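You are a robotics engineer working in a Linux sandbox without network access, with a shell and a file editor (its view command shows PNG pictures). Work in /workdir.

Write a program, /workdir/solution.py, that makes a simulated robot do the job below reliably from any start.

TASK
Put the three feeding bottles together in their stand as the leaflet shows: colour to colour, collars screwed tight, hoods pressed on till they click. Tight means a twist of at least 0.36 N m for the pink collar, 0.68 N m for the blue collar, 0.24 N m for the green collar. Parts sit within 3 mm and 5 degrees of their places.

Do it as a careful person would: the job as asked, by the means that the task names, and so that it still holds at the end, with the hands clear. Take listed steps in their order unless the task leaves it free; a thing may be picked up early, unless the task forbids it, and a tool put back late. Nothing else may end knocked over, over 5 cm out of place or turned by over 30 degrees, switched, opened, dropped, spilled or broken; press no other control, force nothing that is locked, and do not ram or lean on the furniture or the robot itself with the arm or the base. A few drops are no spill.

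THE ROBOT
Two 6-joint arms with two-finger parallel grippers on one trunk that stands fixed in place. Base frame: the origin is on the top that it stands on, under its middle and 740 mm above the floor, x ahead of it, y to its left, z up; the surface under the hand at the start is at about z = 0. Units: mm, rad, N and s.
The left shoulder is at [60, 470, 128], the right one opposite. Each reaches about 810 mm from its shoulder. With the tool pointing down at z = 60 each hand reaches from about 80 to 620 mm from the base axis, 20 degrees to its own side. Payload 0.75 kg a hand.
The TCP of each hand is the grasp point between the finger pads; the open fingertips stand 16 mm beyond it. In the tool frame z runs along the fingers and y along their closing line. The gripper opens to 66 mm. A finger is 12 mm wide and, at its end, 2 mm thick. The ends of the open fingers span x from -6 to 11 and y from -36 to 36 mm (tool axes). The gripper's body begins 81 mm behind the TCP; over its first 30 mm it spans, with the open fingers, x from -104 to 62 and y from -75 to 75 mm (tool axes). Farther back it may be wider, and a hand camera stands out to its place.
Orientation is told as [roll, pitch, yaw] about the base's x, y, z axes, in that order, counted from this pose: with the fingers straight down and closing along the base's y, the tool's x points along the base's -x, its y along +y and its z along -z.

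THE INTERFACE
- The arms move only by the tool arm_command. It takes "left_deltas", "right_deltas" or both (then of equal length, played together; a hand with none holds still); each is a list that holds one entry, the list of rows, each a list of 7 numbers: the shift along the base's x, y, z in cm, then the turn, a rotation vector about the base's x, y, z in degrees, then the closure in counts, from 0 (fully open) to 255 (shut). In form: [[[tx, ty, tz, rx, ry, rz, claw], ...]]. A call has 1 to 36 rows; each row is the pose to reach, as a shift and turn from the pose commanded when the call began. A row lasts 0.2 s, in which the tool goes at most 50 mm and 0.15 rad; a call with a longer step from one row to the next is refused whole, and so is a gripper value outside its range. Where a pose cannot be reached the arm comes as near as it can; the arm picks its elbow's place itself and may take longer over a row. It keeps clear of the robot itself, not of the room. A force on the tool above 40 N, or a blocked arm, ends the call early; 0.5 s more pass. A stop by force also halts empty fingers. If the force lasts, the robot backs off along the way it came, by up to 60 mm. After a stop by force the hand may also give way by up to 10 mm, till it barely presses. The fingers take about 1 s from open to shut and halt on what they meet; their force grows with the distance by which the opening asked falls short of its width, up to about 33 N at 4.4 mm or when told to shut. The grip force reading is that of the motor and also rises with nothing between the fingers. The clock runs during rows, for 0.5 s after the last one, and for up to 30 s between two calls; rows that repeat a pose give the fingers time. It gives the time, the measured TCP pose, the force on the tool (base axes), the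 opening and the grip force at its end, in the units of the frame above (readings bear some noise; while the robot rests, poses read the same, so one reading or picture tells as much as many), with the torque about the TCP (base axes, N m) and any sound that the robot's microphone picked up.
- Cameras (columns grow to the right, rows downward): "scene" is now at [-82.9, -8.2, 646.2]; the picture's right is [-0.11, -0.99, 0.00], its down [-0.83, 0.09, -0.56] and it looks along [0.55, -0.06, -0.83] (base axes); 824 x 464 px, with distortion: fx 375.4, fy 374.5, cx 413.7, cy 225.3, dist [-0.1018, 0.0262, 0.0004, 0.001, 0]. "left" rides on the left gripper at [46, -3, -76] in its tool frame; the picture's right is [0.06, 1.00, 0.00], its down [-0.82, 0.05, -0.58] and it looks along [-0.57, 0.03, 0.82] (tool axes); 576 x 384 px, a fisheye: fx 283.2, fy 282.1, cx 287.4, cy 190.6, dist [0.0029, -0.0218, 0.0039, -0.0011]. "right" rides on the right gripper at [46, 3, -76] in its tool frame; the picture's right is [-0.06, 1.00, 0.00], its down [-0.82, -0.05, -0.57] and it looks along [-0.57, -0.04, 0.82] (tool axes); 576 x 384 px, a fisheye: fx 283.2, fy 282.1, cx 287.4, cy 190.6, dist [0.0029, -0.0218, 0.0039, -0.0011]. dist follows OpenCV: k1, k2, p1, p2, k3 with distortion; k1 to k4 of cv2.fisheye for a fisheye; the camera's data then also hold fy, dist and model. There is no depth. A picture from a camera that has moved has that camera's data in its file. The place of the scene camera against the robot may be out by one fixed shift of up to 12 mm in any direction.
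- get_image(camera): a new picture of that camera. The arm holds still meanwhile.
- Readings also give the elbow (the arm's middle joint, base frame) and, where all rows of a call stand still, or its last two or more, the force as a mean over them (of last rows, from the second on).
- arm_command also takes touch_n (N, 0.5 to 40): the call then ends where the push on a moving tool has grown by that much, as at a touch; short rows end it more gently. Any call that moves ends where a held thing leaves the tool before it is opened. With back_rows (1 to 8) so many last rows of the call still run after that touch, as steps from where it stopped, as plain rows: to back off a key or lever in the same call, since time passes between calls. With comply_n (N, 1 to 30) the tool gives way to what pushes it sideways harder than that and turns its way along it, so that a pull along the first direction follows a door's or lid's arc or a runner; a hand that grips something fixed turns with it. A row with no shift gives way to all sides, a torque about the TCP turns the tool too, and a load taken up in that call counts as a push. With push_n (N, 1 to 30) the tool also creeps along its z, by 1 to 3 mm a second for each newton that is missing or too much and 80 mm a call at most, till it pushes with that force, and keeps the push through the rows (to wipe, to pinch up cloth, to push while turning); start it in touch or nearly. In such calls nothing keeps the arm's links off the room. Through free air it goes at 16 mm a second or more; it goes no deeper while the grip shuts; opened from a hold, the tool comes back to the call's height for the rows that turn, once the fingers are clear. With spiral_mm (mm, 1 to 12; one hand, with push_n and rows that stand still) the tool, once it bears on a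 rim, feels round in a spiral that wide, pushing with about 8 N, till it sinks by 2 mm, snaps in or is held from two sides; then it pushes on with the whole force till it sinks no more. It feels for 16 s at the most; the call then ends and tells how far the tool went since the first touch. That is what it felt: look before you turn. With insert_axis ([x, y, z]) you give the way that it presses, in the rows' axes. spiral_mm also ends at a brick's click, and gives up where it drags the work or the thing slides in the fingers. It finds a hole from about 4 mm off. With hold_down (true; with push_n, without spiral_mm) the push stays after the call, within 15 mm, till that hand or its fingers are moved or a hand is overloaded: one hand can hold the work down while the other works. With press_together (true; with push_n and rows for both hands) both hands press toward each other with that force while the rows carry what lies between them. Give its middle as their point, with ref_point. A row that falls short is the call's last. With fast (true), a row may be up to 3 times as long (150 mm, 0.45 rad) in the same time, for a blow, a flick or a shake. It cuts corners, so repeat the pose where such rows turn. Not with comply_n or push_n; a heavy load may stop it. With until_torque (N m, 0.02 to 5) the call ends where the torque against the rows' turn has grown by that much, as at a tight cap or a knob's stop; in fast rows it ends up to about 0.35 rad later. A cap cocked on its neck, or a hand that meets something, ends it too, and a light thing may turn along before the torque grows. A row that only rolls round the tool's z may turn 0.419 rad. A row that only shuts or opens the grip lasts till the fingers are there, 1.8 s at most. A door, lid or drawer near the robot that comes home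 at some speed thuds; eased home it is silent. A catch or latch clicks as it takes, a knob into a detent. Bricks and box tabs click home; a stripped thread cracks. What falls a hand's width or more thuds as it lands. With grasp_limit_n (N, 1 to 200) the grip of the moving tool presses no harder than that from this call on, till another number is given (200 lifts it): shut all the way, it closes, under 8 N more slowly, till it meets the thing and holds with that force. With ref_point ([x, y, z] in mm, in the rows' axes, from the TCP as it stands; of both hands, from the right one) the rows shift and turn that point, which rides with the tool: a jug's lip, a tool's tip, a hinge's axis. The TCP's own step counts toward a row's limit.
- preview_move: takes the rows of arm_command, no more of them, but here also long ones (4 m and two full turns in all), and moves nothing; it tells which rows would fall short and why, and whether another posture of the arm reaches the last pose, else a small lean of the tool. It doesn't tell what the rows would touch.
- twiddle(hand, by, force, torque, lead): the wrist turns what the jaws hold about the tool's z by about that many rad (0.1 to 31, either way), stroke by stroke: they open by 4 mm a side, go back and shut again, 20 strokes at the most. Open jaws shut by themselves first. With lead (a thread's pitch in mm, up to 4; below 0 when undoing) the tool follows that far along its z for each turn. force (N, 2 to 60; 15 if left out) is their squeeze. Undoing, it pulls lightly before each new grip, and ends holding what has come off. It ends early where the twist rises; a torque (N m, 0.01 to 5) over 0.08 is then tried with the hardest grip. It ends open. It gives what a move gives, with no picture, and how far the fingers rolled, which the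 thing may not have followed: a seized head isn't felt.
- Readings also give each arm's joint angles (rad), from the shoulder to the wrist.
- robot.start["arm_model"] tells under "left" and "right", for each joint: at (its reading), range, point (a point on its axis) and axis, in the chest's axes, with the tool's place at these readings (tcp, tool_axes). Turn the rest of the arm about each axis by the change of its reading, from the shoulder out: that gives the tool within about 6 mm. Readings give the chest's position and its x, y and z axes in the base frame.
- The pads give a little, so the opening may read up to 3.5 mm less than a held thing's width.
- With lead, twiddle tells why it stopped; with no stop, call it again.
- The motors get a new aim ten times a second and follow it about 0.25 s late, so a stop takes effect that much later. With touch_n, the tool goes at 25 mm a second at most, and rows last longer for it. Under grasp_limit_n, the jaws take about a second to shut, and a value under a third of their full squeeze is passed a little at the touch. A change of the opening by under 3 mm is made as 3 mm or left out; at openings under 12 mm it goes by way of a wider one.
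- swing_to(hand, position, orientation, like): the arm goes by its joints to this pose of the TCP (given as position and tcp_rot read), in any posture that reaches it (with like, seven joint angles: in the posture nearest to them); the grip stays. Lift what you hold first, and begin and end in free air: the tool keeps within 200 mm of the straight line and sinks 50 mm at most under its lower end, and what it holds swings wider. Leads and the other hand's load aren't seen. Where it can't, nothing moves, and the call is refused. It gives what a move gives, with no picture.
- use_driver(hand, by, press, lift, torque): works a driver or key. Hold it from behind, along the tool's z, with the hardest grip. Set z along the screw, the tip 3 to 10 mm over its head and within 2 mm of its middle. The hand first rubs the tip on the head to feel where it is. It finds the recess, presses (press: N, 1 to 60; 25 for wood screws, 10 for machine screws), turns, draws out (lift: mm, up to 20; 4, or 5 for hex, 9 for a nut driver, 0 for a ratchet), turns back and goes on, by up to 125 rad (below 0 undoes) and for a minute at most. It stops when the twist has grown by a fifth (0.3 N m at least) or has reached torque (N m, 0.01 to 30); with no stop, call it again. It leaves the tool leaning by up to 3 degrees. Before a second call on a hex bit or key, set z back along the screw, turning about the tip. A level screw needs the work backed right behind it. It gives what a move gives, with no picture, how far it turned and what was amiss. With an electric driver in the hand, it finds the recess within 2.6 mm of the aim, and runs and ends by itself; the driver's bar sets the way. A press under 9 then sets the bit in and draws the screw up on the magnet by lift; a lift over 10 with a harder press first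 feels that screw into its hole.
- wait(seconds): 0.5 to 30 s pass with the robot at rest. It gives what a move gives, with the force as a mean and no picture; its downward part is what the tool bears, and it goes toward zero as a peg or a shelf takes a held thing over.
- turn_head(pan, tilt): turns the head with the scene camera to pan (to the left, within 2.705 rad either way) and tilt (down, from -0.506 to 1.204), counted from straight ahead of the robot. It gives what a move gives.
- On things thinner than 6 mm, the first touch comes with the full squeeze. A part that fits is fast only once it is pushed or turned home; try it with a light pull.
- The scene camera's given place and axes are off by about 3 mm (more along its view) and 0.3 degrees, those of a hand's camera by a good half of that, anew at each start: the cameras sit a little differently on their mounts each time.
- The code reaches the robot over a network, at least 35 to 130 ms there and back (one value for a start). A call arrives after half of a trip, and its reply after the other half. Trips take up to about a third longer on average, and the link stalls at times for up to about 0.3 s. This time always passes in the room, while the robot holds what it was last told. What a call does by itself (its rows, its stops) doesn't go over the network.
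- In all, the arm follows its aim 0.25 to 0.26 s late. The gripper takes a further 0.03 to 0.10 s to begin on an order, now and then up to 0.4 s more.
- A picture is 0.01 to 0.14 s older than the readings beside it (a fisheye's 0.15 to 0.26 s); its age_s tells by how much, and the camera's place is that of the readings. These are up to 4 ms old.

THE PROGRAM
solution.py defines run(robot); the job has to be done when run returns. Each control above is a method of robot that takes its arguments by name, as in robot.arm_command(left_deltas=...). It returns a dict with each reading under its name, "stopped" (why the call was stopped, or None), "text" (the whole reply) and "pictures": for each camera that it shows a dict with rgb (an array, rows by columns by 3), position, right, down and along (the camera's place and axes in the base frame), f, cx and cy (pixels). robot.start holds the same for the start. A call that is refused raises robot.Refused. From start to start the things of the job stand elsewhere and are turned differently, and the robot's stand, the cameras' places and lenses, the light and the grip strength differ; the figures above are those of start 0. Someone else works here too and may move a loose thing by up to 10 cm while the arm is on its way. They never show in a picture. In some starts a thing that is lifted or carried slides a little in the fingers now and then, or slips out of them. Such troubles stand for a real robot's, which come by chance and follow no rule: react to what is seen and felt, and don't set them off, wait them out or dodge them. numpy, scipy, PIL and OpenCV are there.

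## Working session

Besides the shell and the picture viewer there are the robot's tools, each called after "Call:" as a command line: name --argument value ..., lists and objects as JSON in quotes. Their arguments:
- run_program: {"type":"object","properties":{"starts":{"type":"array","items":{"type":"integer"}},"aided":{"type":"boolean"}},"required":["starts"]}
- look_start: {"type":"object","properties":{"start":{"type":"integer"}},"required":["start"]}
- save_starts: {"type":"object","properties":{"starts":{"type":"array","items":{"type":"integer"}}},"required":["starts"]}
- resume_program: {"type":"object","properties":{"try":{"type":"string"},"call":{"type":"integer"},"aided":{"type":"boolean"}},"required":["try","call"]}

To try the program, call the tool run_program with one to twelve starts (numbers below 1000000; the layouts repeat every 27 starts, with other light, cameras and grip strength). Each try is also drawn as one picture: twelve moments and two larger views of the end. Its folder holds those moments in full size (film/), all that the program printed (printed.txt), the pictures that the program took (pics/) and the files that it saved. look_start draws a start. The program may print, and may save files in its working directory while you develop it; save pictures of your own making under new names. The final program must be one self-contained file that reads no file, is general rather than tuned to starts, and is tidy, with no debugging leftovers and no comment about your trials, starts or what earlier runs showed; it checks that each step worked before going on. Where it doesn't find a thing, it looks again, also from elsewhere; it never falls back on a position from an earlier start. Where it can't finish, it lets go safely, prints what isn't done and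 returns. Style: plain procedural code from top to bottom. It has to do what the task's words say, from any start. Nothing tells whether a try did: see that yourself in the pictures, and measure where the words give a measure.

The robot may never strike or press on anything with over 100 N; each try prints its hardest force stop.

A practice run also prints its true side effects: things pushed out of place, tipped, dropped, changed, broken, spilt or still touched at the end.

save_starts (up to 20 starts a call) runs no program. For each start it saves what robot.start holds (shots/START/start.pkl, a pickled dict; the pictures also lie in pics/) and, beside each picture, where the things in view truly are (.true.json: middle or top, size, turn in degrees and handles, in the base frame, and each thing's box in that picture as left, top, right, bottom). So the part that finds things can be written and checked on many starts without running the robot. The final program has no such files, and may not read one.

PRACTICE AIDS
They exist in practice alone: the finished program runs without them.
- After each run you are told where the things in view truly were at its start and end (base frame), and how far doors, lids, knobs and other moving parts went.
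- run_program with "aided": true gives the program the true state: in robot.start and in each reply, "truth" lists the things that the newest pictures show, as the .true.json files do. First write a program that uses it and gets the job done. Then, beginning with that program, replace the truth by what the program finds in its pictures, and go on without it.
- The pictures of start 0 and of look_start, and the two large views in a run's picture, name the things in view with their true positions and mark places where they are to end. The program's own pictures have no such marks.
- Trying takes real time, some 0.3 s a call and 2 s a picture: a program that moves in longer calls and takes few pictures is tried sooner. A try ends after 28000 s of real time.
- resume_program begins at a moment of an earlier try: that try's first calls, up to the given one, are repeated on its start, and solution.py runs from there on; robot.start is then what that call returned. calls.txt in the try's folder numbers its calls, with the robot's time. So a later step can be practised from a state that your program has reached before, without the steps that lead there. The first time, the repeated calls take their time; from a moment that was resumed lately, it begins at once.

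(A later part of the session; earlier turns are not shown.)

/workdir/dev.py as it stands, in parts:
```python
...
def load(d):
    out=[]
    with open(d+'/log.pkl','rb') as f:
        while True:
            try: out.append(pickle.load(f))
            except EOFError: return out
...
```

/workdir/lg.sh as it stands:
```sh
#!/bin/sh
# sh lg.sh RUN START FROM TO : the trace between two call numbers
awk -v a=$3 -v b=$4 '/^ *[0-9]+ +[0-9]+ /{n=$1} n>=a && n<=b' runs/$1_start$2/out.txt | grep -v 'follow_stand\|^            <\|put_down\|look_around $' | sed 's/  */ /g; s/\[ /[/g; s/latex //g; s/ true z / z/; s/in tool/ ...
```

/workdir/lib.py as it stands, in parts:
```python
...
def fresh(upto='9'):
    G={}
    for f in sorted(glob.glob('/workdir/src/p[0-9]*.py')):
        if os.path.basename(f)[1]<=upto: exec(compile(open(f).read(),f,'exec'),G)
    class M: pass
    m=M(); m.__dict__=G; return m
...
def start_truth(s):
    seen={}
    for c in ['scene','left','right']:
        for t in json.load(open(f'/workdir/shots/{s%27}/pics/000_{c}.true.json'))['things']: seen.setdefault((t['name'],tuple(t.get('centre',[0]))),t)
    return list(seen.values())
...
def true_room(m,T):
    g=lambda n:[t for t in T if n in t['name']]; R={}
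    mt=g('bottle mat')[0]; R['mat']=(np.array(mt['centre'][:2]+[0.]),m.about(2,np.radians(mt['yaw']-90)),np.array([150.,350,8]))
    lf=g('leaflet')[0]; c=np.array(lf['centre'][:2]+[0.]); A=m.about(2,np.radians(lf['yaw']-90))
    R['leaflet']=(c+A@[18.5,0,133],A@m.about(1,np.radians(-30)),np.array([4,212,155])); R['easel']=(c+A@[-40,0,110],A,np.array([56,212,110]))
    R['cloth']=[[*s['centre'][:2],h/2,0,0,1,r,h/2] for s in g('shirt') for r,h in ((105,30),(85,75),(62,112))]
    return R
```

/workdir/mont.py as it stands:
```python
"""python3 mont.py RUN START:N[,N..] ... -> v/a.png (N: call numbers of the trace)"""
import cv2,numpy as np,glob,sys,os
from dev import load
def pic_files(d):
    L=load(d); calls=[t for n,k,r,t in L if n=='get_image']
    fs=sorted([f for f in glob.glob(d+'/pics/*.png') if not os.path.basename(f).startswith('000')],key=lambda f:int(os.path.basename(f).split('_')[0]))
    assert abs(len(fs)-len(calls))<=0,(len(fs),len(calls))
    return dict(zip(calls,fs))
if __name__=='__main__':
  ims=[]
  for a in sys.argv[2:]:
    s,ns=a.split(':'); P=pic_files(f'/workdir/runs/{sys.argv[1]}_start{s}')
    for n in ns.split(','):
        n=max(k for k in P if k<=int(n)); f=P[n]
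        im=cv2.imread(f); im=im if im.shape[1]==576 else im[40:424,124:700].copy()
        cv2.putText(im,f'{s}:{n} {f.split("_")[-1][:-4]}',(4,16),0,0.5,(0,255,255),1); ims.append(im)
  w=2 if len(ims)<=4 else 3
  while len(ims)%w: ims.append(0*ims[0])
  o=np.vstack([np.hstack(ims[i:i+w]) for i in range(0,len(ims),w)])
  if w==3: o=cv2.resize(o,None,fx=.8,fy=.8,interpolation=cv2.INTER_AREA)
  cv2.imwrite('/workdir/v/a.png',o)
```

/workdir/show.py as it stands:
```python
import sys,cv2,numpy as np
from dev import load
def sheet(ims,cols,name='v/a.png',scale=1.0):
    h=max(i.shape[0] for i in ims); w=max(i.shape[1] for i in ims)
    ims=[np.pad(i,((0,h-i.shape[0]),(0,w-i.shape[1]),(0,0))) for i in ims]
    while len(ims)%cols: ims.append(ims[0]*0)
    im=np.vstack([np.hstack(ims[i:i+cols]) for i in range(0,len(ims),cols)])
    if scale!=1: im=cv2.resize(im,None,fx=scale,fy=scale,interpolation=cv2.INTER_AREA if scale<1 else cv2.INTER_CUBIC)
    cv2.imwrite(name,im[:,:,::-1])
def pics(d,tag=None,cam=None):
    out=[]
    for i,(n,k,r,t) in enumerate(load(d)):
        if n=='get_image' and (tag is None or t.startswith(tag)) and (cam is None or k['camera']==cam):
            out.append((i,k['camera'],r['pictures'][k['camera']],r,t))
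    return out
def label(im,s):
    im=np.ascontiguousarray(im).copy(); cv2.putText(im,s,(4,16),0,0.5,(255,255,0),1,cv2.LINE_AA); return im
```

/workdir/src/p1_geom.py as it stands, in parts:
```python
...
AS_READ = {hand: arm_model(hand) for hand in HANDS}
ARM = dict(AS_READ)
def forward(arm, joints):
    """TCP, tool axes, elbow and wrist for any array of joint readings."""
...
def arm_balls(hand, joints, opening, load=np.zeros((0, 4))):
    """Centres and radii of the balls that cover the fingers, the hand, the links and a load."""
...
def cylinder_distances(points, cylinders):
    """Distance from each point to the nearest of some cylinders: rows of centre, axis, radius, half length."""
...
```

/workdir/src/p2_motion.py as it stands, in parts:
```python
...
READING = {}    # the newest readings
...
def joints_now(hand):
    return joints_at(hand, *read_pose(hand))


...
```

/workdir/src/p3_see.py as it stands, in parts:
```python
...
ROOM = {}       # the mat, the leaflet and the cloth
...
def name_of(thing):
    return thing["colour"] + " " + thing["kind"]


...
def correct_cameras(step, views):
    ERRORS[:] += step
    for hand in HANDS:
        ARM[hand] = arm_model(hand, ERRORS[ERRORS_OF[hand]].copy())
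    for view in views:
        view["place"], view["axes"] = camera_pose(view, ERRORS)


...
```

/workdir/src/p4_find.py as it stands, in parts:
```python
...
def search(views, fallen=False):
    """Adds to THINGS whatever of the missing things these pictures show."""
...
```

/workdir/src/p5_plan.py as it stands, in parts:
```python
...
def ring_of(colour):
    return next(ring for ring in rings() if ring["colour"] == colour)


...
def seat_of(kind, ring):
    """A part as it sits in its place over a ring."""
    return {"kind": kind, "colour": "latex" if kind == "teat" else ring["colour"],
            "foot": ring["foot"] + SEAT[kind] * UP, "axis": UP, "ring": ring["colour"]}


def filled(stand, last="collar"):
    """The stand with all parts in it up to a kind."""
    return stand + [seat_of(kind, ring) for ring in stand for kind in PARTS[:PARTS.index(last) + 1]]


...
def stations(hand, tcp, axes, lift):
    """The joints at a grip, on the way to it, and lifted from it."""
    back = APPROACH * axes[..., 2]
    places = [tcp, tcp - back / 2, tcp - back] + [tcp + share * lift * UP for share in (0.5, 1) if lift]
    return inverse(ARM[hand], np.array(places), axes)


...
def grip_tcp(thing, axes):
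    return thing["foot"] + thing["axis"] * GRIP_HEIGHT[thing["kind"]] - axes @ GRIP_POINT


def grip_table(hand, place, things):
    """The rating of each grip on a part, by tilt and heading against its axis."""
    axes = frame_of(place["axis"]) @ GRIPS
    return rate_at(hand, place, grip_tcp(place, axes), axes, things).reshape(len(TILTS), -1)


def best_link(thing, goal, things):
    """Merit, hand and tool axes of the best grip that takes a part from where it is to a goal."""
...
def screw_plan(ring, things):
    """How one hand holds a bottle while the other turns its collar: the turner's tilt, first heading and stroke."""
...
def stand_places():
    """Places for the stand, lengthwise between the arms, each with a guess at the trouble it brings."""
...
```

View /workdir/v/a.png

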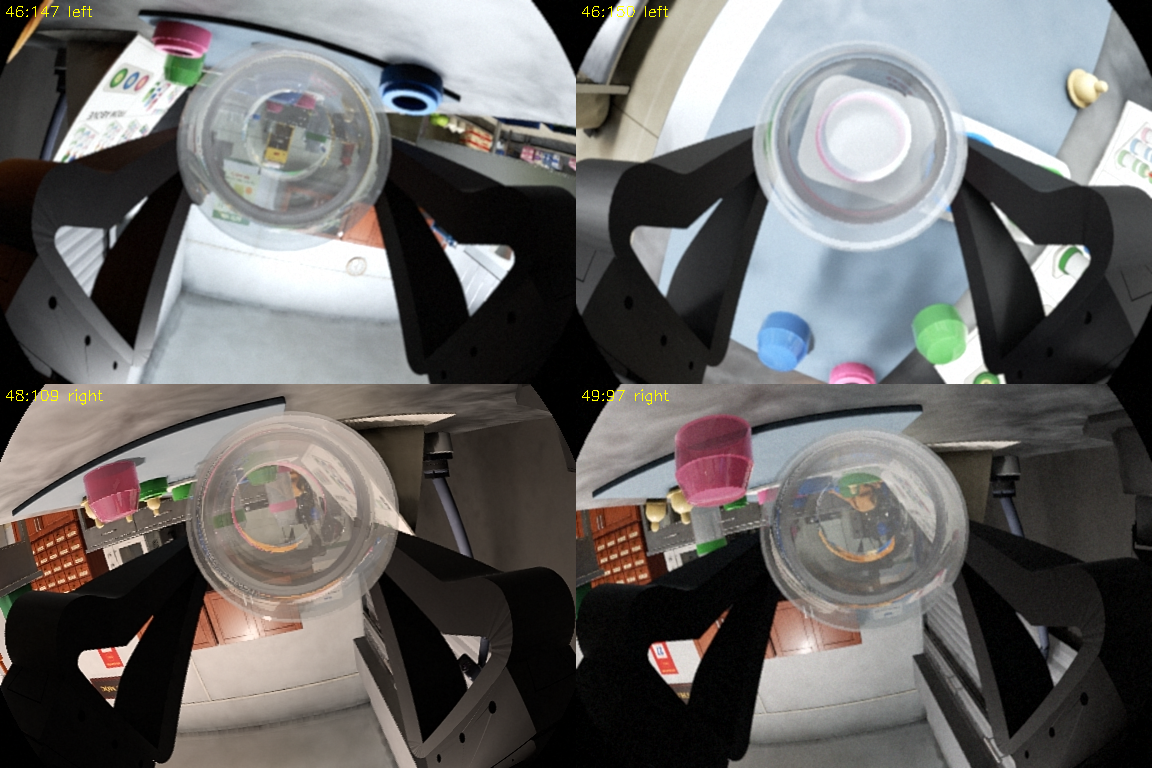

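```bash
cd /workdir; python3 - <<'E'
import re,glob,numpy as np,collections
D=collections.defaultdict(list)
for f in glob.glob('runs/02[02]_start*/out.txt'):
    for l in open(f):
        m=re.search(r'check_hold -> <(\w+) (\w+) .*?(\d+)°.*in tool \[(.*?)\] \[(.*?)\] sup ([\d.]+)',l)
        if m:
            a=np.array(m[5].split(),float); t=round(np.degrees(np.arctan2(a[0],-a[2]))/7.5)*7.5
            D[m[2],t].append(float(m[6]))
for k in sorted(D): v=np.array(D[k]); print(k,len(v),'min %.2f med %.2f  <.3: %d'%(v.min(),np.median(v),(v<.3).sum()))
E
```

```text
('bottle', -97.5) 2 min 0.91 med 0.96  <.3: 0
('bottle', -67.5) 9 min 0.96 med 1.05  <.3: 0
('bottle', -60.0) 8 min 1.01 med 1.05  <.3: 0
('bottle', -52.5) 15 min 0.80 med 1.03  <.3: 0
('bottle', -45.0) 20 min 0.98 med 1.04  <.3: 0
('bottle', -37.5) 30 min 0.93 med 1.03  <.3: 0
('bottle', -30.0) 35 min 0.83 med 1.01  <.3: 0
('bottle', -22.5) 53 min 0.87 med 1.00  <.3: 0
('bottle', -15.0) 7 min 0.82 med 0.94  <.3: 0
('bottle', 0.0) 5 min 0.00 med 0.00  <.3: 3
('bottle', 22.5) 55 min 0.00 med 0.00  <.3: 55
('collar', -82.5) 3 min 0.99 med 0.99  <.3: 0
('collar', -67.5) 1 min 1.00 med 1.00  <.3: 0
('collar', -60.0) 28 min 0.86 med 0.95  <.3: 0
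('collar', -52.5) 32 min 0.78 med 0.96  <.3: 0
('collar', -45.0) 30 min 0.75 med 0.90  <.3: 0
('collar', -37.5) 44 min 0.62 med 0.98  <.3: 0
('collar', -30.0) 3 min 0.51 med 0.63  <.3: 0
('collar', -22.5) 27 min 0.56 med 0.91  <.3: 0
('hood', -75.0) 4 min 0.72 med 0.80  <.3: 0
('hood', -67.5) 27 min 0.70 med 0.90  <.3: 0
('hood', -60.0) 80 min 0.68 med 0.89  <.3: 0
('hood', -52.5) 74 min 0.68 med 0.85  <.3: 0
('hood', -45.0) 73 min 0.71 med 0.87  <.3: 0
('hood', -37.5) 55 min 0.62 med 0.86  <.3: 0
('hood', -30.0) 29 min 0.62 med 0.91  <.3: 0
('hood', -22.5) 36 min 0.61 med 0.84  <.3: 0
('hood', -15.0) 4 min 0.75 med 0.80  <.3: 0
('teat', -90.0) 3 min 0.84 med 0.91  <.3: 0
('teat', -82.5) 1 min 0.51 med 0.51  <.3: 0
('teat', -75.0) 11 min 0.37 med 0.53  <.3: 0
('teat', -67.5) 4 min 0.38 med 0.74  <.3: 0
('teat', -60.0) 21 min 0.44 med 0.68  <.3: 0
('teat', -52.5) 30 min 0.62 med 0.84  <.3: 0
('teat', -45.0) 34 min 0.40 med 0.89  <.3: 0
('teat', -37.5) 38 min 0.66 med 0.92  <.3: 0
('teat', -30.0) 23 min 0.65 med 0.86  <.3: 0
('teat', -22.5) 67 min 0.71 med 0.97  <.3: 0
```

```bash
cd /workdir; sh lg.sh 022 51 33 110 | head -70
```

```text
 37 52 search -> missing [] 
 37 52 look_around -> missing []
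 37 52 best_stand_place -> none 
 37 52 move_aside <pink bottle [481.2 220.1 6.6] 1°> <green ring [465.5 18.9 16.7] 1°> <blue ring [465.7 -66.6 17.2] 1°> <pink ring [465.5 -151.6 17.0] 1°>
 37 52 transfer <pink bottle [481.2 220.1 6.6] 1°> <pink bottle [435.0 150.0 8.0] 0°>
 41 58 refit -> <pink bottle [480.4 220.2 7.5] 0°> err [-2.8 5.4 -1.0] z71 tilt 0 yaw 120 sup 0.83 
 41 58 pick_up left <pink bottle [480.4 220.2 7.5] 0°> axes(tilt 23 head -0)
 42 60 settle -> [0.8 -0.1 -2.1] F [0.9 -0.3 2.0] w 65.9 
 43 61 close_on -> left bottle F [-2.8 1.3 2.2] w 52.2 
 45 63 check_hold -> <pink bottle [481.1 221.3 57.8] 1°> err [-3.4 5.6 0.3] z120 tilt 0 yaw 121 T [34.2 -0.5 87.0] [-21.3 0.3 -53.2] sup 1.03 w 52.2 
 49 65 check_hold -> <pink bottle [434.5 151.6 59.1] 0°> err [-3.3 5.6 0.6] z121 tilt 1 yaw 119 T [34.3 -0.7 86.6] [-21.3 0.5 -53.2] sup 1.01 w 52.2 
 51 68 lower -> 1.16 (aim -2) off [0.2 0.0] F [-1.6 1.2 8.7] w 52.2 
 56 72 refit -> <pink bottle [435.3 149.9 6.8] 0°> err [-1.8 5.1 -1.7] z71 tilt 0 yaw 118 sup 0.83 
 56 72 move_aside <blue hood [400.2 298.5 2.2] 12°> <green ring [466.8 18.7 17.0] 1°> <blue ring [466.9 -66.9 17.4] 1°> <pink ring [466.7 -151.9 17.4] 1°>
 56 72 move_aside <pink collar [639.4 67.7 5.5] 9°> <green ring [466.8 18.7 17.0] 1°> <blue ring [466.9 -66.9 17.4] 1°> <pink ring [466.7 -151.9 17.4] 1°>
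 56 72 transfer <teat [660.8 -66.5 5.1] 21°> <teat [435.0 -255.0 8.0] 0°>
 61 82 refit -> <teat [660.5 -66.2 4.4] 19°> err [-2.2 4.2 0.2] z26 tilt 18 yaw -5 sup 0.71 
 61 82 pick_up right <teat [660.5 -66.2 4.4] 19°> axes(tilt 50 head 22)
 62 84 settle -> [0.1 -0.1 1.6] F [-9.0 -6.8 1.8] w 46.0 
 63 87 close_on -> right teat F [-1.7 -1.5 0.8] w 23.6 
 65 89 check_hold -> <teat [659.3 -67.2 49.9] 20°> err [-3.0 4.3 0.5] z71 tilt 19 yaw -5 T [25.0 1.0 13.6] [-53.0 -0.5 -21.7] sup 0.72 w 22.0 
 69 94 check_hold -> <teat [434.2 -253.8 50.6] 2°> err [-3.0 3.0 -0.4] z74 tilt 1 yaw -26 T [26.2 1.1 13.4] [-53.6 -0.9 -20.2] sup 0.77 w 22.0 
 71 97 lower -> -0.58 (aim -2) off [-0.3 2.1] F [-3.1 -3.3 4.4] w 22.2 
 76 100 refit -> <teat [437.1 -252.6 7.2] 0°> err [-0.9 3.4 -0.8] z31 tilt 0 yaw -26 sup 0.73 
 76 100 transfer <pink bottle [435.3 149.9 6.8] 0°> <pink bottle [465.3 -151.5 17.6] 0° in pink>
 80 107 refit -> <pink bottle [434.2 146.9 6.9] 0°> err [-3.0 1.8 -1.6] z71 tilt 0 yaw 118 sup 1.08 
 80 107 pick_up right <pink bottle [434.2 146.9 6.9] 0°> axes(tilt 60 head 83)
 81 109 settle -> [-0.1 0.8 1.8] F [-5.6 -7.3 1.1] w 65.9 
 82 110 close_on -> right bottle F [-5.2 -5.8 1.0] w 52.2 
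 84 112 check_hold -> <pink bottle [432.4 146.7 54.2] 1°> err [-4.0 1.4 -1.3] z118 tilt 0 yaw 119 T [75.7 0.5 51.0] [-49.5 0.0 -28.9] sup 1.05 w 52.2 
 84 112 put_in right <pink bottle [465.3 -151.5 17.6] 0° in pink>
 88 118 check_hold -> <pink bottle [463.6 -149.6 67.3] 1°> err [-2.7 4.2 -0.2] z130 tilt 1 yaw -2 T [76.0 0.5 50.6] [-49.4 0.1 -29.0] sup 1.04 w 52.2 
 88 118 seat_seen -> off [-1.5 3.2 51.2] lean 0.4 seat-nominal [-0.1 -0.5 -1.3] sup 1.03/0.7 0.00/0.0 0.61/0.1 err [-2.5 4.1 -0.1] z130 tilt 1 yaw -2 
 91 122 settle -> [-0.5 0.1 -1.5] F [-2.4 -5.2 -0.3] w 52.2 
 92 123 lower -> 15.00 (aim 14) off [0.6 0.3] F [0.1 1.0 1.4] w 52.2 
 93 125 lower -> 1.80 (aim -2) off [1.2 0.3] F [-1.9 1.0 5.3] w 52.2 
 96 125 check_hold -> <pink bottle [466.5 -152.3 17.8] 1°> err [-1.8 4.1 -0.7] z81 tilt 1 yaw -2 T [76.1 0.8 50.7] [-49.4 -0.0 -29.0] sup 1.01 w 52.2 
 96 125 seat_seen -> off [1.2 0.6 0.9] lean 0.8 seat-nominal [-0.7 -0.4 -0.6] sup 1.00/0.7 0.00/0.0 0.00/0.0 err [-1.7 4.1 -0.7] z81 tilt 1 yaw -2 
 101 129 seat_seen -> off [2.2 -0.9 1.8] lean 1.3 seat-nominal [-0.1 0.7 -1.4] sup 1.06/1.0 0.59/0.4 0.98/0.2 err [-1.9 4.4 -0.7] z81 tilt 0 yaw -2 
 101 129 check_seated -> True 
 101 129 transfer <blue bottle [437.5 -341.2 7.7] 0°> <blue bottle [464.7 -66.7 17.5] 0° in blue>
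 105 133 refit -> <blue bottle [437.2 -341.5 7.0] 0°> err [-1.0 2.6 -1.5] z71 tilt 0 yaw -99 sup 0.66 
 105 133 pick_up right <blue bottle [437.2 -341.5 7.0] 0°> axes(tilt 15 head -0)
 106 135 settle -> [-0.3 1.0 -0.9] F [-0.8 0.2 1.6] w 65.9 
 107 137 close_on -> right bottle F [-0.2 1.0 6.9] w 52.2 
 109 139 check_hold -> <blue bottle [437.3 -342.6 59.5] 0°> err [-0.8 3.4 -0.0] z122 tilt 1 yaw -99 T [24.8 0.9 90.5] [-14.4 -0.1 -55.4] sup 0.82 w 52.2 
 109 139 put_in right <blue bottle [464.7 -66.7 17.5] 0° in blue>
```

```bash
cd /workdir; cat >> lib.py <<'E'
def from_ck(d,n):
    """state at the last checkpoint up to call n"""
    m=fresh(); f=max(f for f in glob.glob(d+'/ck*.pkl') if int(f[-8:-4])<=n)
    for k,v in pickle.load(open(f,'rb')).items():
        if k=='ERRORS': m.correct_cameras(v,[])
        elif isinstance(v,list): getattr(m,k)[:]=v
        elif isinstance(v,(dict,set)): getattr(m,k).update(v)
        else: setattr(m,k,v)
    print('ck',f[-8:-4]); return m
np.set_printoptions(precision=1,suppress=True,linewidth=200)
E
cat > t30.py <<'E'
from lib import *
m=from_ck('runs/022_start51',37)
print(m.ROOM['mat'][0],m.ROOM['leaflet'][0],m.ROOM['cloth'])
P=m.stand_places(); print(len(P))
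for g,s in P[:40]:
    r=[]
    for ring in sorted(s,key=lambda r:-r['foot'][0]):
        p=m.screw_plan(ring,m.filled(s)); t=[np.sum(m.grip_table(h,m.seat_of('collar',ring),m.filled(s)).max(1)>10) for h in m.HANDS]
        r.append((p and (p['stroke'],round(p['hold_merit'])),t))
    print('%.1f'%g,s[0]['foot'][:2],s[2]['foot'][:2],r)
E
python3 t30.py 2>&1 | sed 's/np.int64//g' | head -30; head -30 runs/022_start51/out.txt | cut -c1-150
```

```text
ck 0032
[549. -66.   0.] [207.5  30.  133. ] [[np.float64(309.075205640423), np.float64(449.86251468860166), 15.0, 0, 0, 1, 105, 15.0], [np.float64(309.075205640423), np.float64(449.86251468860166), 37.5, 0, 0, 1, 85, 37.5], [np.float64(309.075205640423), np.float64(449.86251468860166), 56.0, 0, 0, 1, 62, 56.0]]
56
2.3 [416.3 -74.8] [583.7 -45.2] [(None, [(6), (7)]), (((90), 26), [(9), (13)]), ((110, 24), [(10), (17)])]
2.5 [415. -60.] [585. -60.] [(None, [(4), (9)]), (((90), 25), [(8), (13)]), ((110, 27), [(10), (17)])]
3.1 [420.1 -89.1] [579.9 -30.9] [(None, [(7), (1)]), (((90), 23), [(9), (13)]), ((110, 20), [(10), (17)])]
3.2 [415. -35.] [585. -35.] [(None, [(6), (9)]), (((80), 25), [(9), (11)]), ((110, 27), [(12), (15)])]
3.3 [416.3 -20.2] [583.7 -49.8] [(None, [(0), (9)]), (((90), 24), [(9), (11)]), ((110, 29), [(13), (15)])]
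3.3 [416.3  20.2] [583.7  49.8] [(None, [(10), (0)]), (((90), 23), [(11), (9)]), ((110, 27), [(16), (12)])]
3.3 [416.3  74.8] [583.7  45.2] [(None, [(9), (6)]), (((90), 26), [(14), (8)]), ((110, 24), [(18), (10)])]
3.4 [415.  60.] [585.  60.] [(None, [(11), (3)]), (((90), 24), [(14), (8)]), ((110, 26), [(18), (10)])]
3.4 [420.1 114.1] [579.9  55.9] [(None, [(5), (6)]), (((100), 23), [(14), (8)]), (((110), 22), [(19), (9)])]
3.4 [ 420.1 -114.1] [579.9 -55.9] [(None, [(6), (4)]), (((95), 24), [(8), (13)]), (((105), 23), [(9), (18)])]
3.4 [415.  35.] [585.  35.] [(None, [(9), (4)]), (((80), 26), [(11), (9)]), ((110, 26), [(16), (11)])]
3.4 [ 426.4 -127.5] [573.6 -42.5] [(None, [(7), (1)]), (((95), 18), [(7), (13)]), ((110, 12), [(6), (18)])]
3.5 [416.3 -99.8] [583.7 -70.2] [(((30), 20), [(5), (9)]), (((110), 21), [(8), (13)]), (((110), 26), [(9), (18)])]
3.5 [426.4 127.5] [573.6  42.5] [(None, [(1), (7)]), (((95), 18), [(14), (7)]), (((110), 16), [(19), (6)])]
3.5 [416.3 -45.2] [583.7 -74.8] [(None, [(0), (10)]), (((95), 22), [(7), (13)]), ((110, 29), [(12), (15)])]
3.7 [416.3 -49.8] [583.7 -20.2] [(None, [(7), (7)]), (((70), 26), [(9), (11)]), ((110, 25), [(12), (15)])]
3.7 [415. -85.] [585. -85.] [(None, [(1), (10)]), (((110), 23), [(7), (13)]), ((110, 26), [(10), (17)])]
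3.8 [ 426.4 -102.5] [573.6 -17.5] [(None, [(8), (1)]), (((85), 19), [(8), (13)]), ((110, 13), [(7), (18)])]
3.9 [426.4 -77.5] [573.6   7.5] [(None, [(9), (0)]), (((70), 19), [(8), (11)]), (((110), 14), [(8), (17)])]
3.9 [420.1  -5.9] [579.9 -64.1] [(None, [(0), (10)]), (((100), 20), [(8), (11)]), (((110), 30), [(13), (13)])]
3.9 [420.1   5.9] [579.9  64.1] [(None, [(11), (0)]), (((100), 20), [(11), (7)]), ((110, 28), [(13), (13)])]
3.9 [416.3  99.8] [583.7  70.2] [(((30), 19), [(10), (5)]), (((110), 24), [(14), (8)]), (((110), 24), [(19), (9)])]
4.0 [420.1  89.1] [579.9  30.9] [(None, [(1), (7)]), (((90), 23), [(14), (9)]), ((110, 19), [(18), (10)])]
4.0 [420.1 -64.1] [579.9  -5.9] [(None, [(8), (0)]), (((70), 24), [(9), (11)]), ((110, 20), [(10), (17)])]
4.1 [416.3  45.2] [583.7  74.8] [(None, [(11), (0)]), (((95), 22), [(14), (7)]), ((110, 28), [(16), (11)])]
4.1 [ 426.4 -152.5] [573.6 -67.5] [(((20), 25), [(7), (2)]), (((95), 19), [(6), (15)]), (((100), 6), [(4), (18)])]
4.2 [416.3  49.8] [583.7  20.2] [(None, [(7), (7)]), (((70), 26), [(11), (9)]), ((110, 23), [(17), (11)])]
   1     1  command_anew -> left off [ 0.6 -0.6 -1.3] 
   2     2  command_anew -> right off [ 0.8 -0.4 -1.5] 
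  32    34   search -> missing [('teat', 'latex')] 
  32    34   search -> missing [('collar', 'blue')] 
  32    34  calibrate -> missing [('collar', 'blue')]
            <pink hood [ 561.8 -385.3    8.0] 0°> err [-0.2  2.8  0.2] true z 32 tilt 0 yaw -169
            <pink ring [ 465.5 -151.6   17.0] 1°> err [-1.5  3.4 -1.0]
            <pink bottle [481.2 220.1   6.6] 1°> err [-2.3  5.1 -1.9] true z 71 tilt 0 yaw 120
            <blue hood [400.2 298.5   2.2] 12°> err [-2.3  5.3 -3.1] true z 29 tilt 11 yaw 175
            <blue ring [465.7 -66.6  17.2] 1°> err [-1.3  3.4 -0.8]
            <blue bottle [ 437.5 -341.2    7.7] 0°> err [-0.9  3.0 -0.8] true z 71 tilt 0 yaw -99
            <green hood [360.0  42.8   4.3] 0°> err [-2.0  3.8 -3.4] true z 32 tilt 0 yaw 146
            <green collar [ 357.9 -183.5    6.6] 0°> err [-1.1  2.6 -1.9] true z 20 tilt 0 yaw -104
            <green ring [465.5  18.9  16.7] 1°> err [-1.5  3.9 -1.3]
            <green bottle [ 513.5 -257.0    8.0] 1°> err [-1.0  3.2 -0.5] true z 71 tilt 0 yaw -125
            <latex teat [ 593.6 -194.6    8.1] 0°> err [-0.4  3.4  0.1] true z 31 tilt 0 yaw -26
            <latex teat [660.8 -66.5   5.1] 21°> err [-1.0  3.9  0.6] true z 26 tilt 18 yaw -5
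            <pink collar [639.4  67.7   5.5] 9°> err [-0.9  5.2 -3.1] true z 20 tilt 0 yaw -128
            <latex teat [ 602.0 -306.7    8.5] 0°> err [-0.0  3.3  0.5] true z 31 tilt 0 yaw 90 (cpu 11)
  32    34  look_around 
  37    52   search -> missing [] 
  37    52  look_around -> missing []
            <pink hood [ 561.8 -385.3    8.0] 0°> err [-0.2  2.8  0.2] true z 32 tilt 0 yaw -169
            <pink ring [ 465.5 -151.6   17.0] 1°> err [-1.5  3.4 -1.0]
            <pink bottle [481.2 220.1   6.6] 1°> err [-2.3  5.1 -1.9] true z 71 tilt 0 yaw 120
            <blue hood [400.2 298.5   2.2] 12°> err [-2.3  5.3 -3.1] true z 29 tilt 11 yaw 175
            <blue ring [465.7 -66.6  17.2] 1°> err [-1.3  3.4 -0.8]
            <blue bottle [ 437.5 -341.2    7.7] 0°> err [-0.9  3.0 -0.8] true z 71 tilt 0 yaw -99
            <green hood [360.0  42.8   4.3] 0°> err [-2.0  3.8 -3.4] true z 32 tilt 0 yaw 146
            <green collar [ 357.9 -183.5    6.6] 0°> err [-1.1  2.6 -1.9] true z 20 tilt 0 yaw -104
```

```bash
cd /workdir; cat > t31.py <<'E'
from lib import *
for s in [10,11,43,44,45,46,47,48,49,50,51,52]:
    m=from_ck(f'runs/022_start{s}',45); T=m_t=start_truth(s); R=true_room(m,T)
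    ya=lambda A:np.degrees(np.arctan2(A[1,0],A[0,0]))
    print(s,m.ROOM['mat'][0],R['mat'][0],'%.1f %.1f'%(ya(m.ROOM['mat'][1]),ya(R['mat'][1])),m.ROOM['leaflet'][0]-R['leaflet'][0],[np.round(c[:2]) for c in m.ROOM['cloth'][::3]],[np.round(c[:2]) for c in R['cloth'][::3]])
print([ (true_room(m,start_truth(s))['mat'][0][:2].round().tolist()) for s in range(27)])
E
python3 t31.py | grep -v ^ck; ls shots | wc -l; python3 mont.py 022 51:5,9,6,7
```

```text
10 [504. -69.   0.] [502. -70.   0.] -0.0 0.0 [4.  2.1 0. ] [array([322., 448.])] [array([313., 458.])]
11 [498. -18.   0.] [502. -20.   0.] -0.0 0.0 [-3.  -1.7  0. ] [array([304., 492.])] [array([313., 508.])]
43 [498. -27.   0.] [500. -19.   0.] -0.0 0.0 [-1.   0.1  0. ] [array([309., 485.])] [array([313., 508.])]
44 [501. -21.   0.] [502. -20.   0.] -0.0 0.0 [-1.  -0.1  0. ] [array([309., 490.])] [array([313., 508.])]
45 [501. -69.   0.] [502. -70.   0.] -0.0 0.0 [-1.  5.  0.] [array([311., 448.])] [array([313., 458.])]
46 [501. -15.   0.] [502. -20.   0.] -0.0 0.0 [ 0.  -1.5  0. ] [array([305., 493.])] [array([313., 508.])]
47 [501. -18.   0.] [502. -20.   0.] -0.0 0.0 [-1.   3.3  0. ] [array([302., 493.])] [array([313., 508.])]
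48 [501. -21.   0.] [502. -20.   0.] -0.0 0.0 [1.  1.1 0. ] [array([317., 493.])] [array([313., 508.])]
49 [504. -69.   0.] [504. -66.   0.] -1.2 -2.0 [ 1.  -0.1  0. ] [array([316., 443.])] [array([313., 458.])]
50 [495. -69.   0.] [502. -70.   0.] -0.0 0.0 [-11.    2.2   0. ] [array([293., 439.])] [array([313., 458.])]
51 [549. -66.   0.] [502. -70.   0.] -0.0 0.0 [-9.  12.6  0. ] [array([309., 450.])] [array([313., 458.])]
52 [507. -27.   0.] [509. -23.   0.] -1.2 -1.0 [-3.   1.1  0. ] [array([313., 490.])] [array([313., 508.])]
[[502.0, -20.0], [510.0, -25.0], [502.0, -20.0], [502.0, -20.0], [502.0, -120.0], [502.0, -120.0], [502.0, -21.0], [502.0, -20.0], [506.0, -72.0], [510.0, -24.0], [502.0, -70.0], [502.0, -20.0], [502.0, -20.0], [502.0, -70.0], [502.0, -20.0], [507.0, -122.0], [500.0, -19.0], [502.0, -20.0], [502.0, -70.0], [502.0, -20.0], [502.0, -20.0], [502.0, -20.0], [504.0, -66.0], [502.0, -70.0], [502.0, -70.0], [509.0, -23.0], [504.0, -20.0]]
27
```

View /workdir/v/a.png

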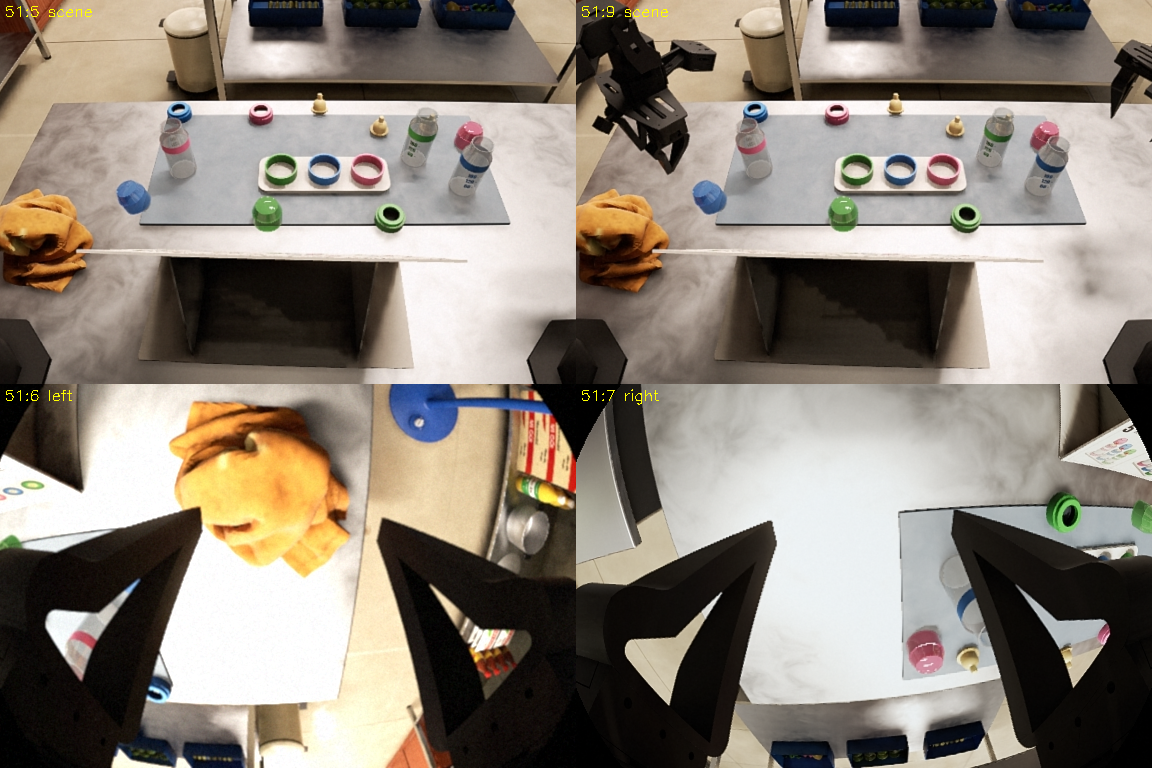

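```bash
cd /workdir; sh lg.sh 022 52 33 125 | cut -c1-260 | head -60; grep -h "robot's body" runs/022_start*/out.txt | cut -c1-330 | head -3
```

```text
 39 68 settle -> [-0.0 -1.5 0.3] F [-0.8 0.4 2.1] w 22.8 
 40 70 close_on -> right ring F [-2.0 -3.4 2.9] w 4.5 
 51 81 move_aside <pink collar [684.3 47.9 4.5] 9°> <green ring [378.6 -25.2 18.6] 0°> <blue ring [462.9 -36.6 18.6] 1°> <pink ring [547.3 -46.7 18.5] 1°>
 51 81 transfer <pink bottle [432.4 352.6 28.1] 90°> <pink bottle [547.3 -46.7 18.5] 0° in pink>
 56 92 refit -> <pink bottle [433.3 353.5 28.1] 90°> err [7.9 -3.0 1.1] z27 tilt 90 yaw -179 sup 1.07 
 56 92 pick_up left <pink bottle [433.3 353.5 28.1] 90°> axes(tilt 36 head 90)
 57 94 settle -> [0.2 1.2 0.2] F [3.9 0.2 -1.7] w 66.1 
 58 96 close_on -> left bottle F [3.8 -0.4 -0.1] w 52.8 
 60 97 check_hold -> <pink bottle [435.2 352.7 78.7] 90°> err [8.0 -2.8 1.2] z77 tilt 90 yaw -179 T [81.5 -0.6 39.4] [-53.2 0.5 -21.3] sup 1.07 w 52.8 
 60 97 put_in left <pink bottle [547.3 -46.7 18.5] 0° in pink>
 64 104 check_hold -> <pink bottle [548.6 -46.8 68.3] 1°> err [1.3 -4.3 -0.2] z131 tilt 0 yaw -71 T [81.5 -0.4 40.1] [-53.2 0.5 -21.3] sup 1.07 w 52.8 
 64 104 seat_seen -> off [1.1 -1.8 51.2] lean 0.6 seat-nominal [0.1 1.5 -1.0] sup 1.05/0.7 0.74/0.1 0.87/0.3 err [1.7 -5.0 0.1] z131 tilt 0 yaw -71 
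 68 109 settle -> [-0.3 -0.9 1.7] F [-1.8 1.4 1.0] w 52.8 
 69 110 lower -> 16.81 (aim 14) off [0.9 0.8] F [1.3 -0.3 1.1] w 52.8 
 70 112 lower -> 1.08 (aim -2) off [0.1 0.8] F [1.4 -0.6 2.8] w 52.8 
 73 112 check_hold -> <pink bottle [548.1 -45.7 18.4] 1°> err [1.6 -4.9 -0.1] z81 tilt 0 yaw -72 T [80.8 -0.3 41.4] [-53.0 0.5 -21.9] sup 1.07 w 52.8 
 73 112 seat_seen -> off [0.3 0.4 0.4] lean 0.5 seat-nominal [-0.3 0.6 -0.4] sup 1.07/0.7 0.40/0.1 0.83/0.3 err [1.6 -5.0 -0.1] z81 tilt 0 yaw -72 
 78 115 seat_seen -> off [0.1 0.3 0.7] lean 0.4 seat-nominal [0.1 0.6 -0.7] sup 1.07/1.0 0.75/0.4 0.92/0.5 err [1.1 -4.6 -0.5] z81 tilt 0 yaw -72 
 78 115 check_seated -> True 
 78 115 transfer <blue bottle [324.8 -352.8 26.9] 89°> <blue bottle [464.0 -36.4 18.2] 0° in blue>
 ? 80 arm_command [('right hand out of reach, approached as far as the arm can', "row 10 (row 10: the arm would meet the robot's body; short by 15.0 mm and 0.087 rad)"), 
Setback: out of reach
 80 122 transfer <blue bottle [324.8 -352.8 26.9] 89°> <blue bottle [464.0 -36.4 18.2] 0° in blue>
 81 123 command_anew -> right off [0.8 1.2 0.6] 
 ? 82 arm_command [('right hand out of reach, approached as far as the arm can', "row 1 (row 1: the arm would meet the robot's body; short by 4.0 mm and 0.017 rad)"), ] [
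Setback: out of reach
 82 124 transfer <blue bottle [324.8 -352.8 26.9] 89°> <blue bottle [464.0 -36.4 18.2] 0° in blue>
 83 125 command_anew -> right off [0.1 1.5 -0.1] 
 ? 84 arm_command [('right hand out of reach, approached as far as the arm can', "row 9 (row 9: the arm would meet the robot's body; short by 11.0 mm and 0.105 rad)"), ] 
Setback: out of reach
 84 127 transfer <blue bottle [324.8 -352.8 26.9] 89°> <blue bottle [464.0 -36.4 18.2] 0° in blue>
 85 128 command_anew -> right off [-0.8 0.8 -0.5] 
 ? 86 arm_command [('right hand out of reach, approached as far as the arm can', "row 1 (row 1: the arm would meet the robot's body; short by 4.0 mm and 0.052 rad)"), ] [
Setback: out of reach
 86 129 transfer <blue bottle [324.8 -352.8 26.9] 89°> <blue bottle [464.0 -36.4 18.2] 0° in blue>
 87 130 command_anew -> right off [-1.2 3.4 -1.0] 
 ? 88 arm_command [('right hand out of reach, approached as far as the arm can', "row 1 (row 1: the arm would meet the robot's body; short by 3.0 mm and 0.035 rad)"), ] [
Setback: out of reach
 88 131 transfer <blue bottle [324.8 -352.8 26.9] 89°> <blue bottle [464.0 -36.4 18.2] 0° in blue>
 89 132 command_anew -> right off [-1.5 3.2 -1.1] 
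 ? 90 arm_command [('right hand out of reach, approached as far as the arm can', "row 1 (row 1: the arm would meet the robot's body; short by 5.0 mm and 0.052 rad)"), ] [
Setback: out of reach
 90 132 transfer <blue bottle [324.8 -352.8 26.9] 89°> <blue bottle [464.0 -36.4 18.2] 0° in blue>
 ? 91 refused swing_to it found no way there; nothing moved
 91 132 command_anew -> right off [0.0 0.0 0.0] 
 ? 92 arm_command [('right hand out of reach, approached as far as the arm can', "row 2 (row 2: the arm would meet the robot's body; short by 5.0 mm and 0.105 rad)"), ] [
Setback: out of reach
 92 133 transfer <green bottle [517.5 -226.1 8.1] 0°> <green bottle [379.6 -25.0 18.2] 0° in green>
 ? 93 refused swing_to it found no way there; nothing moved
 93 133 command_anew -> right off [0.0 0.0 0.0] 
 ? 94 arm_command [('right hand out of reach, approached as far as the arm can', "row 2 (row 2: the arm would meet the robot's body; short by 38.0 mm and 0.0 rad)"), ] ["
Setback: out of reach
 94 136 transfer <green bottle [517.5 -226.1 8.1] 0°> <green bottle [379.6 -25.0 18.2] 0° in green>
 ? 95 refused swing_to it found no way there; nothing moved
 95 136 command_anew -> right off [0.0 0.0 0.0] 
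 ? 96 arm_command [('right hand out of reach, approached as far as the arm can', "row 1 (row 1: the arm would meet the robot's body; short by 6.0 mm and 0.07 rad)"), ] ["
Setback: out of reach
 96 138 transfer <green bottle [517.5 -226.1 8.1] 0°> <green bottle [379.6 -25.0 18.2] 0° in green>
 97 139 command_anew -> right off [-1.7 1.9 -0.9] 
 101 143 refit -> <green bottle [516.8 -226.3 9.0] 0°> err [-2.2 -7.2 0.5] z71 tilt 0 yaw -80 sup 0.86 
      ? 80 arm_command [('right hand out of reach, approached as far as the arm can', "row 10 (row 10: the arm would meet the robot's body; short by 15.0 mm and 0.087 rad)"), ] ["right hand out of reach, approached as far as the arm can: row 10 (row 10: the arm would meet the robot's body; short by 15.0 mm and 0.087 rad)"]
      ? 82 arm_command [('right hand out of reach, approached as far as the arm can', "row 1 (row 1: the arm would meet the robot's body; short by 4.0 mm and 0.017 rad)"), ] ["right hand out of reach, approached as far as the arm can: row 1 (row 1: the arm would meet the robot's body; short by 4.0 mm and 0.017 rad)"]
      ? 84 arm_command [('right hand out of reach, approached as far as the arm can', "row 9 (row 9: the arm would meet the robot's body; short by 11.0 mm and 0.105 rad)"), ] ["right hand out of reach, approached as far as the arm can: row 9 (row 9: the arm would meet the robot's body; short by 11.0 mm and 0.105 rad)"]
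```

```bash
cd /workdir; cat > t32.py <<'E'
from lib import *
np.set_printoptions(precision=2)
m=from_ck('runs/022_start52',78); L=load('runs/022_start52')
for n,k,r,t in L:
    if 79<=t<=97 and 'right_position' in r:
        m.READING.update(r); q=m.joints_now('right'); tcp,ax,el,wr=m.forward(m.AS_READ['right'],q); print(t,n,q,tcp.round(),wr.round(),ax[:,2],r.get('stopped'))
m=from_ck('runs/022_start52',78)
p=[t for t in m.THINGS if m.name_of(t)=='blue bottle'][0]; mer,h,ax=m.best_link(p,m.seat_of('bottle',m.ring_of('blue')),m.THINGS)
print(p['axis'],mer,h,ax[:,2]); print(m.stations(h,m.grip_tcp(p,ax),ax,52))
E
python3 t32.py; grep -c "robot's body" runs/022_start*/out.txt; grep -h "refused\|can't take" runs/022_start*/out.txt | grep -v "no way there" | cut -c1-400 | head; python3 -c "
import pickle; d=pickle.load(open('/workdir/shots/0/start.pkl','rb')); print(d['arm_model']['right'])"
```

```text
ck 0078
79 arm_command [ 0.08 -0.38  1.93  0.08  1.52 -1.08] [ 316. -434.  235.] [ 304. -451.  434.] [ 0.06  0.08 -0.99] None
80 arm_command [ 1.11 -0.68  2.61 -0.4   1.46  0.62] [ 172. -420.  115.] [ 122. -345.  294.] [ 0.25 -0.37 -0.89] None
81 swing_to [ 1.11 -0.67  2.6  -0.4   1.46  0.63] [ 173. -418.  116.] [ 123. -344.  295.] [ 0.25 -0.37 -0.89] None
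82 arm_command [ 1.14 -0.67  2.61 -0.41  1.46  0.68] [ 172. -415.  114.] [ 119. -342.  293.] [ 0.27 -0.36 -0.89] None
83 swing_to [ 1.15 -0.67  2.61 -0.41  1.45  0.69] [ 172. -413.  114.] [ 118. -341.  293.] [ 0.27 -0.36 -0.89] None
84 arm_command [ 1.89  0.02  2.68 -0.79  1.37  2.16] [ 165. -344.   61.] [  -2. -286.  155.] [ 0.83 -0.29 -0.47] None
85 swing_to [ 1.9   0.02  2.68 -0.79  1.37  2.16] [ 164. -343.   61.] [  -3. -286.  155.] [ 0.83 -0.29 -0.47] None
86 arm_command [ 1.9   0.02  2.68 -0.79  1.37  2.16] [ 164. -343.   60.] [  -3. -286.  155.] [ 0.83 -0.28 -0.47] None
87 swing_to [ 1.9   0.03  2.67 -0.79  1.36  2.16] [ 163. -339.   59.] [  -4. -284.  156.] [ 0.83 -0.28 -0.48] None
88 arm_command [ 1.9   0.03  2.67 -0.79  1.36  2.18] [ 162. -340.   59.] [  -4. -284.  155.] [ 0.83 -0.28 -0.48] None
89 swing_to [ 1.9   0.03  2.66 -0.79  1.36  2.18] [ 161. -336.   57.] [  -5. -282.  155.] [ 0.83 -0.27 -0.49] None
90 arm_command [ 1.9   0.04  2.66 -0.79  1.35  2.18] [ 161. -336.   57.] [  -5. -282.  155.] [ 0.83 -0.27 -0.49] None
92 arm_command [ 1.91  0.04  2.66 -0.8   1.35  2.2 ] [ 160. -335.   57.] [  -6. -282.  154.] [ 0.83 -0.27 -0.49] None
94 arm_command [ 2.   -0.03  2.67 -0.72  1.43  2.19] [ 146. -345.   70.] [ -21. -293.  167.] [ 0.84 -0.26 -0.48] None
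96 arm_command [ 2.   -0.04  2.67 -0.72  1.43  2.18] [ 146. -346.   71.] [ -21. -294.  168.] [ 0.83 -0.26 -0.49] None
97 swing_to [ 2.   -0.04  2.67 -0.71  1.42  2.18] [ 144. -344.   70.] [ -22. -293.  169.] [ 0.83 -0.25 -0.5 ] None
ck 0078
[-1.    0.05  0.01] 9.255677185063293 right [ 0.91 -0.21 -0.36]
[[ 1.64  0.27  2.77 -1.2   1.21  2.53]
 [ 1.82  0.21  2.73 -1.    1.28  2.45]
 [ 1.97  0.17  2.68 -0.85  1.37  2.39]
 [ 1.65  0.11  2.78 -1.16  1.27  2.38]
 [ 1.65 -0.04  2.77 -1.12  1.33  2.23]]
runs/022_start10/out.txt:0
runs/022_start11/out.txt:0
runs/022_start43/out.txt:0
runs/022_start44/out.txt:0
runs/022_start45/out.txt:0
runs/022_start46/out.txt:0
runs/022_start47/out.txt:0
runs/022_start48/out.txt:0
runs/022_start49/out.txt:0
runs/022_start50/out.txt:0
runs/022_start51/out.txt:0
runs/022_start52/out.txt:29
      ? 259 arm_command [('right hand out of reach, approached as far as the arm can', "row 1 (row 1: the arm can't take that pose from this posture; short by 14.0 mm and 0.052 rad)"), ] ["right hand out of reach, approached as far as the arm can: row 1 (row 1: the arm can't take that pose from this posture; short by 14.0 mm and 0.052 rad)"]
{'at': [0.88733, 0.20787, 0.0, 1.15436, 0.0014, 1.80188, 0.88017], 'range': [[-3.05433, 3.05433], [-1.81514, 1.22173], [0.0, 0.0], [0.03491, 3.10669], [-3.05433, 3.05433], [-1.8326, 2.19911], [-3.05433, 3.05433]], 'point': [[60.0, -470.0, -48.0], [60.0, -470.0, 0.0], [60.0, -470.0, 0.0], [135.9, -376.8, 281.3], [259.4, -225.1, 322.7], [321.2, -149.2, 343.4], [319.6, -151.0, 238.7]], 'axis': [[0.0, 0.0, 1.0], [-0.7754, 0.6314, 0.0], [0.0, 0.0, 0.0], [-0.7754, 0.6314, 0.0], [0.6177, 0.7586, 0.2071], [-0.7756, 0.6312, 0.0014], [-0.0153, -0.0165, -0.9997]], 'slides': [False, False, False, False, False, False, False], 'tcp': [318.2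, -152.5, 143.7], 'tool_axes': [[-0.9999, -0.0067, 0.0146], [-0.0069, 0.9998, -0.0164], [-0.0145, -0.0165, -0.9998]]}
```

```bash
cd /workdir; cat > t33.py <<'E'
from lib import *
np.set_printoptions(precision=2)
m=from_ck('runs/022_start52',78)
def gaps(h,q):
    c,r=m.arm_balls(h,q,66); n=len(m.FOREARM_BALLS)+len(m.UPPER_ARM_BALLS); hc,hr=c[:-n],r[:-n]
    sh=m.ARM[h]['shoulder']; base=np.array([[sh[0],sh[1],80,0,0,1,0,80.]])
    g=m.cylinder_distances(hc,base)-hr
    u=np.linalg.norm(hc[:,None]-c[-7:],axis=2)-hr[:,None]-r[-7:]
    return g.min(),g.argmin(),u.min(),np.unravel_index(u.argmin(),u.shape)
for d in sorted(glob.glob('runs/022_start*')):
    L=load(d); best=[]
    for n,k,r,t in L:
        for h in m.HANDS:
            if h+'_joint angles' in r:
                q=np.delete(r[h+'_joint angles'],2); best.append((*gaps(h,q),t,h,q,'body' in r.get('text','') or any('body' in str(v) for kk,v in r.items() if 'reach' in kk and h in kk)))
    ok=[b for b in best]
    a=min(ok,key=lambda b:b[0]); b=min(ok,key=lambda b:b[2]); Q=np.array([x[6] for x in ok])
    print(d[-2:],'base %.0f'%a[0],a[4],'upper %.0f'%b[2],b[4],Q.min(0),Q.max(0))
    if d.endswith('52'):
        for x in best:
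            if x[7] and x[5]=='right' and x[4]<200: print('   ',x[4],'%.0f'%x[0],x[1],'%.0f'%x[2],list(map(int,x[3])),x[6])
E
python3 t33.py
```

```text
ck 0078
10 base 213 100 upper 164 100 [-0.86 -0.38  0.56 -1.49  0.26 -2.52] [1.12 1.1  2.41 2.27 1.79 2.44]
11 base 201 81 upper 156 81 [-0.29 -0.44  0.52 -1.67  0.28 -2.35] [1.09 1.13 2.4  2.03 1.84 2.36]
43 base 204 78 upper 159 78 [-0.24 -0.45  0.51 -1.05  0.41 -2.59] [1.18 1.11 2.37 2.32 1.84 1.63]
44 base 213 60 upper 165 60 [-0.62 -0.39  0.25 -0.96  0.46 -2.47] [1.16 1.05 2.1  1.93 1.89 2.33]
45 base 216 114 upper 167 114 [-0.78 -0.39  0.25 -0.94  0.46 -2.35] [1.14 1.14 1.94 1.64 2.01 2.27]
46 base 211 228 upper 163 228 [-0.54 -0.39  0.42 -0.96  0.29 -2.57] [1.15 1.14 2.28 1.77 1.86 2.69]
47 base 148 277 upper 89 277 [-0.07 -0.4   0.32 -0.96 -0.03 -2.74] [1.17 0.97 2.71 2.48 2.16 1.7 ]
48 base 215 347 upper 155 206 [-0.81 -0.39  0.53 -0.71  0.49 -2.53] [1.14 1.12 2.04 2.08 2.01 2.72]
49 base 212 1007 upper 164 1007 [-0.69 -0.39  0.52 -2.37  0.16 -2.56] [1.18 1.09 2.3  2.32 1.97 2.75]
50 base 193 101 upper 151 101 [-0.31 -0.49  0.52 -0.81  0.33 -2.43] [1.13 1.15 2.44 1.84 1.86 2.23]
51 base 210 73 upper 144 73 [-0.84 -0.37  0.63 -2.18  0.43 -2.14] [1.2  1.02 2.5  1.73 1.75 2.75]
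52 base 65 80 upper 12 123 [-0.2  -0.68  0.52 -0.81  0.52 -2.11] [2.27 1.   2.68 1.66 1.94 2.36]
    80 65 25 27 [25, 6] [ 1.11 -0.68  2.61 -0.4   1.46  0.62]
    82 66 25 28 [25, 6] [ 1.14 -0.67  2.61 -0.41  1.46  0.68]
    84 87 20 30 [20, 6] [ 1.89  0.02  2.68 -0.79  1.38  2.16]
    86 88 20 31 [20, 6] [ 1.9   0.02  2.68 -0.79  1.37  2.16]
    88 89 20 33 [20, 6] [ 1.9   0.03  2.67 -0.79  1.36  2.17]
    90 91 20 35 [20, 6] [ 1.9   0.04  2.66 -0.79  1.35  2.19]
    92 91 20 35 [20, 6] [ 1.91  0.04  2.66 -0.79  1.35  2.2 ]
    94 79 20 22 [20, 6] [ 2.   -0.03  2.67 -0.72  1.43  2.19]
    96 78 20 21 [20, 6] [ 2.   -0.04  2.67 -0.72  1.43  2.18]
    122 66 18 12 [18, 6] [ 2.27 -0.41  2.59 -0.64  1.94  2.06]
    124 86 20 28 [20, 6] [ 2.02  0.08  2.66 -0.81  1.45  2.34]
    126 86 20 29 [20, 6] [ 2.02  0.08  2.66 -0.81  1.44  2.35]
    128 86 20 29 [20, 6] [ 2.02  0.08  2.66 -0.81  1.44  2.35]
    130 86 20 29 [20, 6] [ 2.02  0.08  2.66 -0.81  1.44  2.35]
    132 86 20 29 [20, 6] [ 2.02  0.08  2.66 -0.81  1.44  2.35]
    134 86 20 29 [20, 6] [ 2.02  0.08  2.66 -0.81  1.44  2.35]
```

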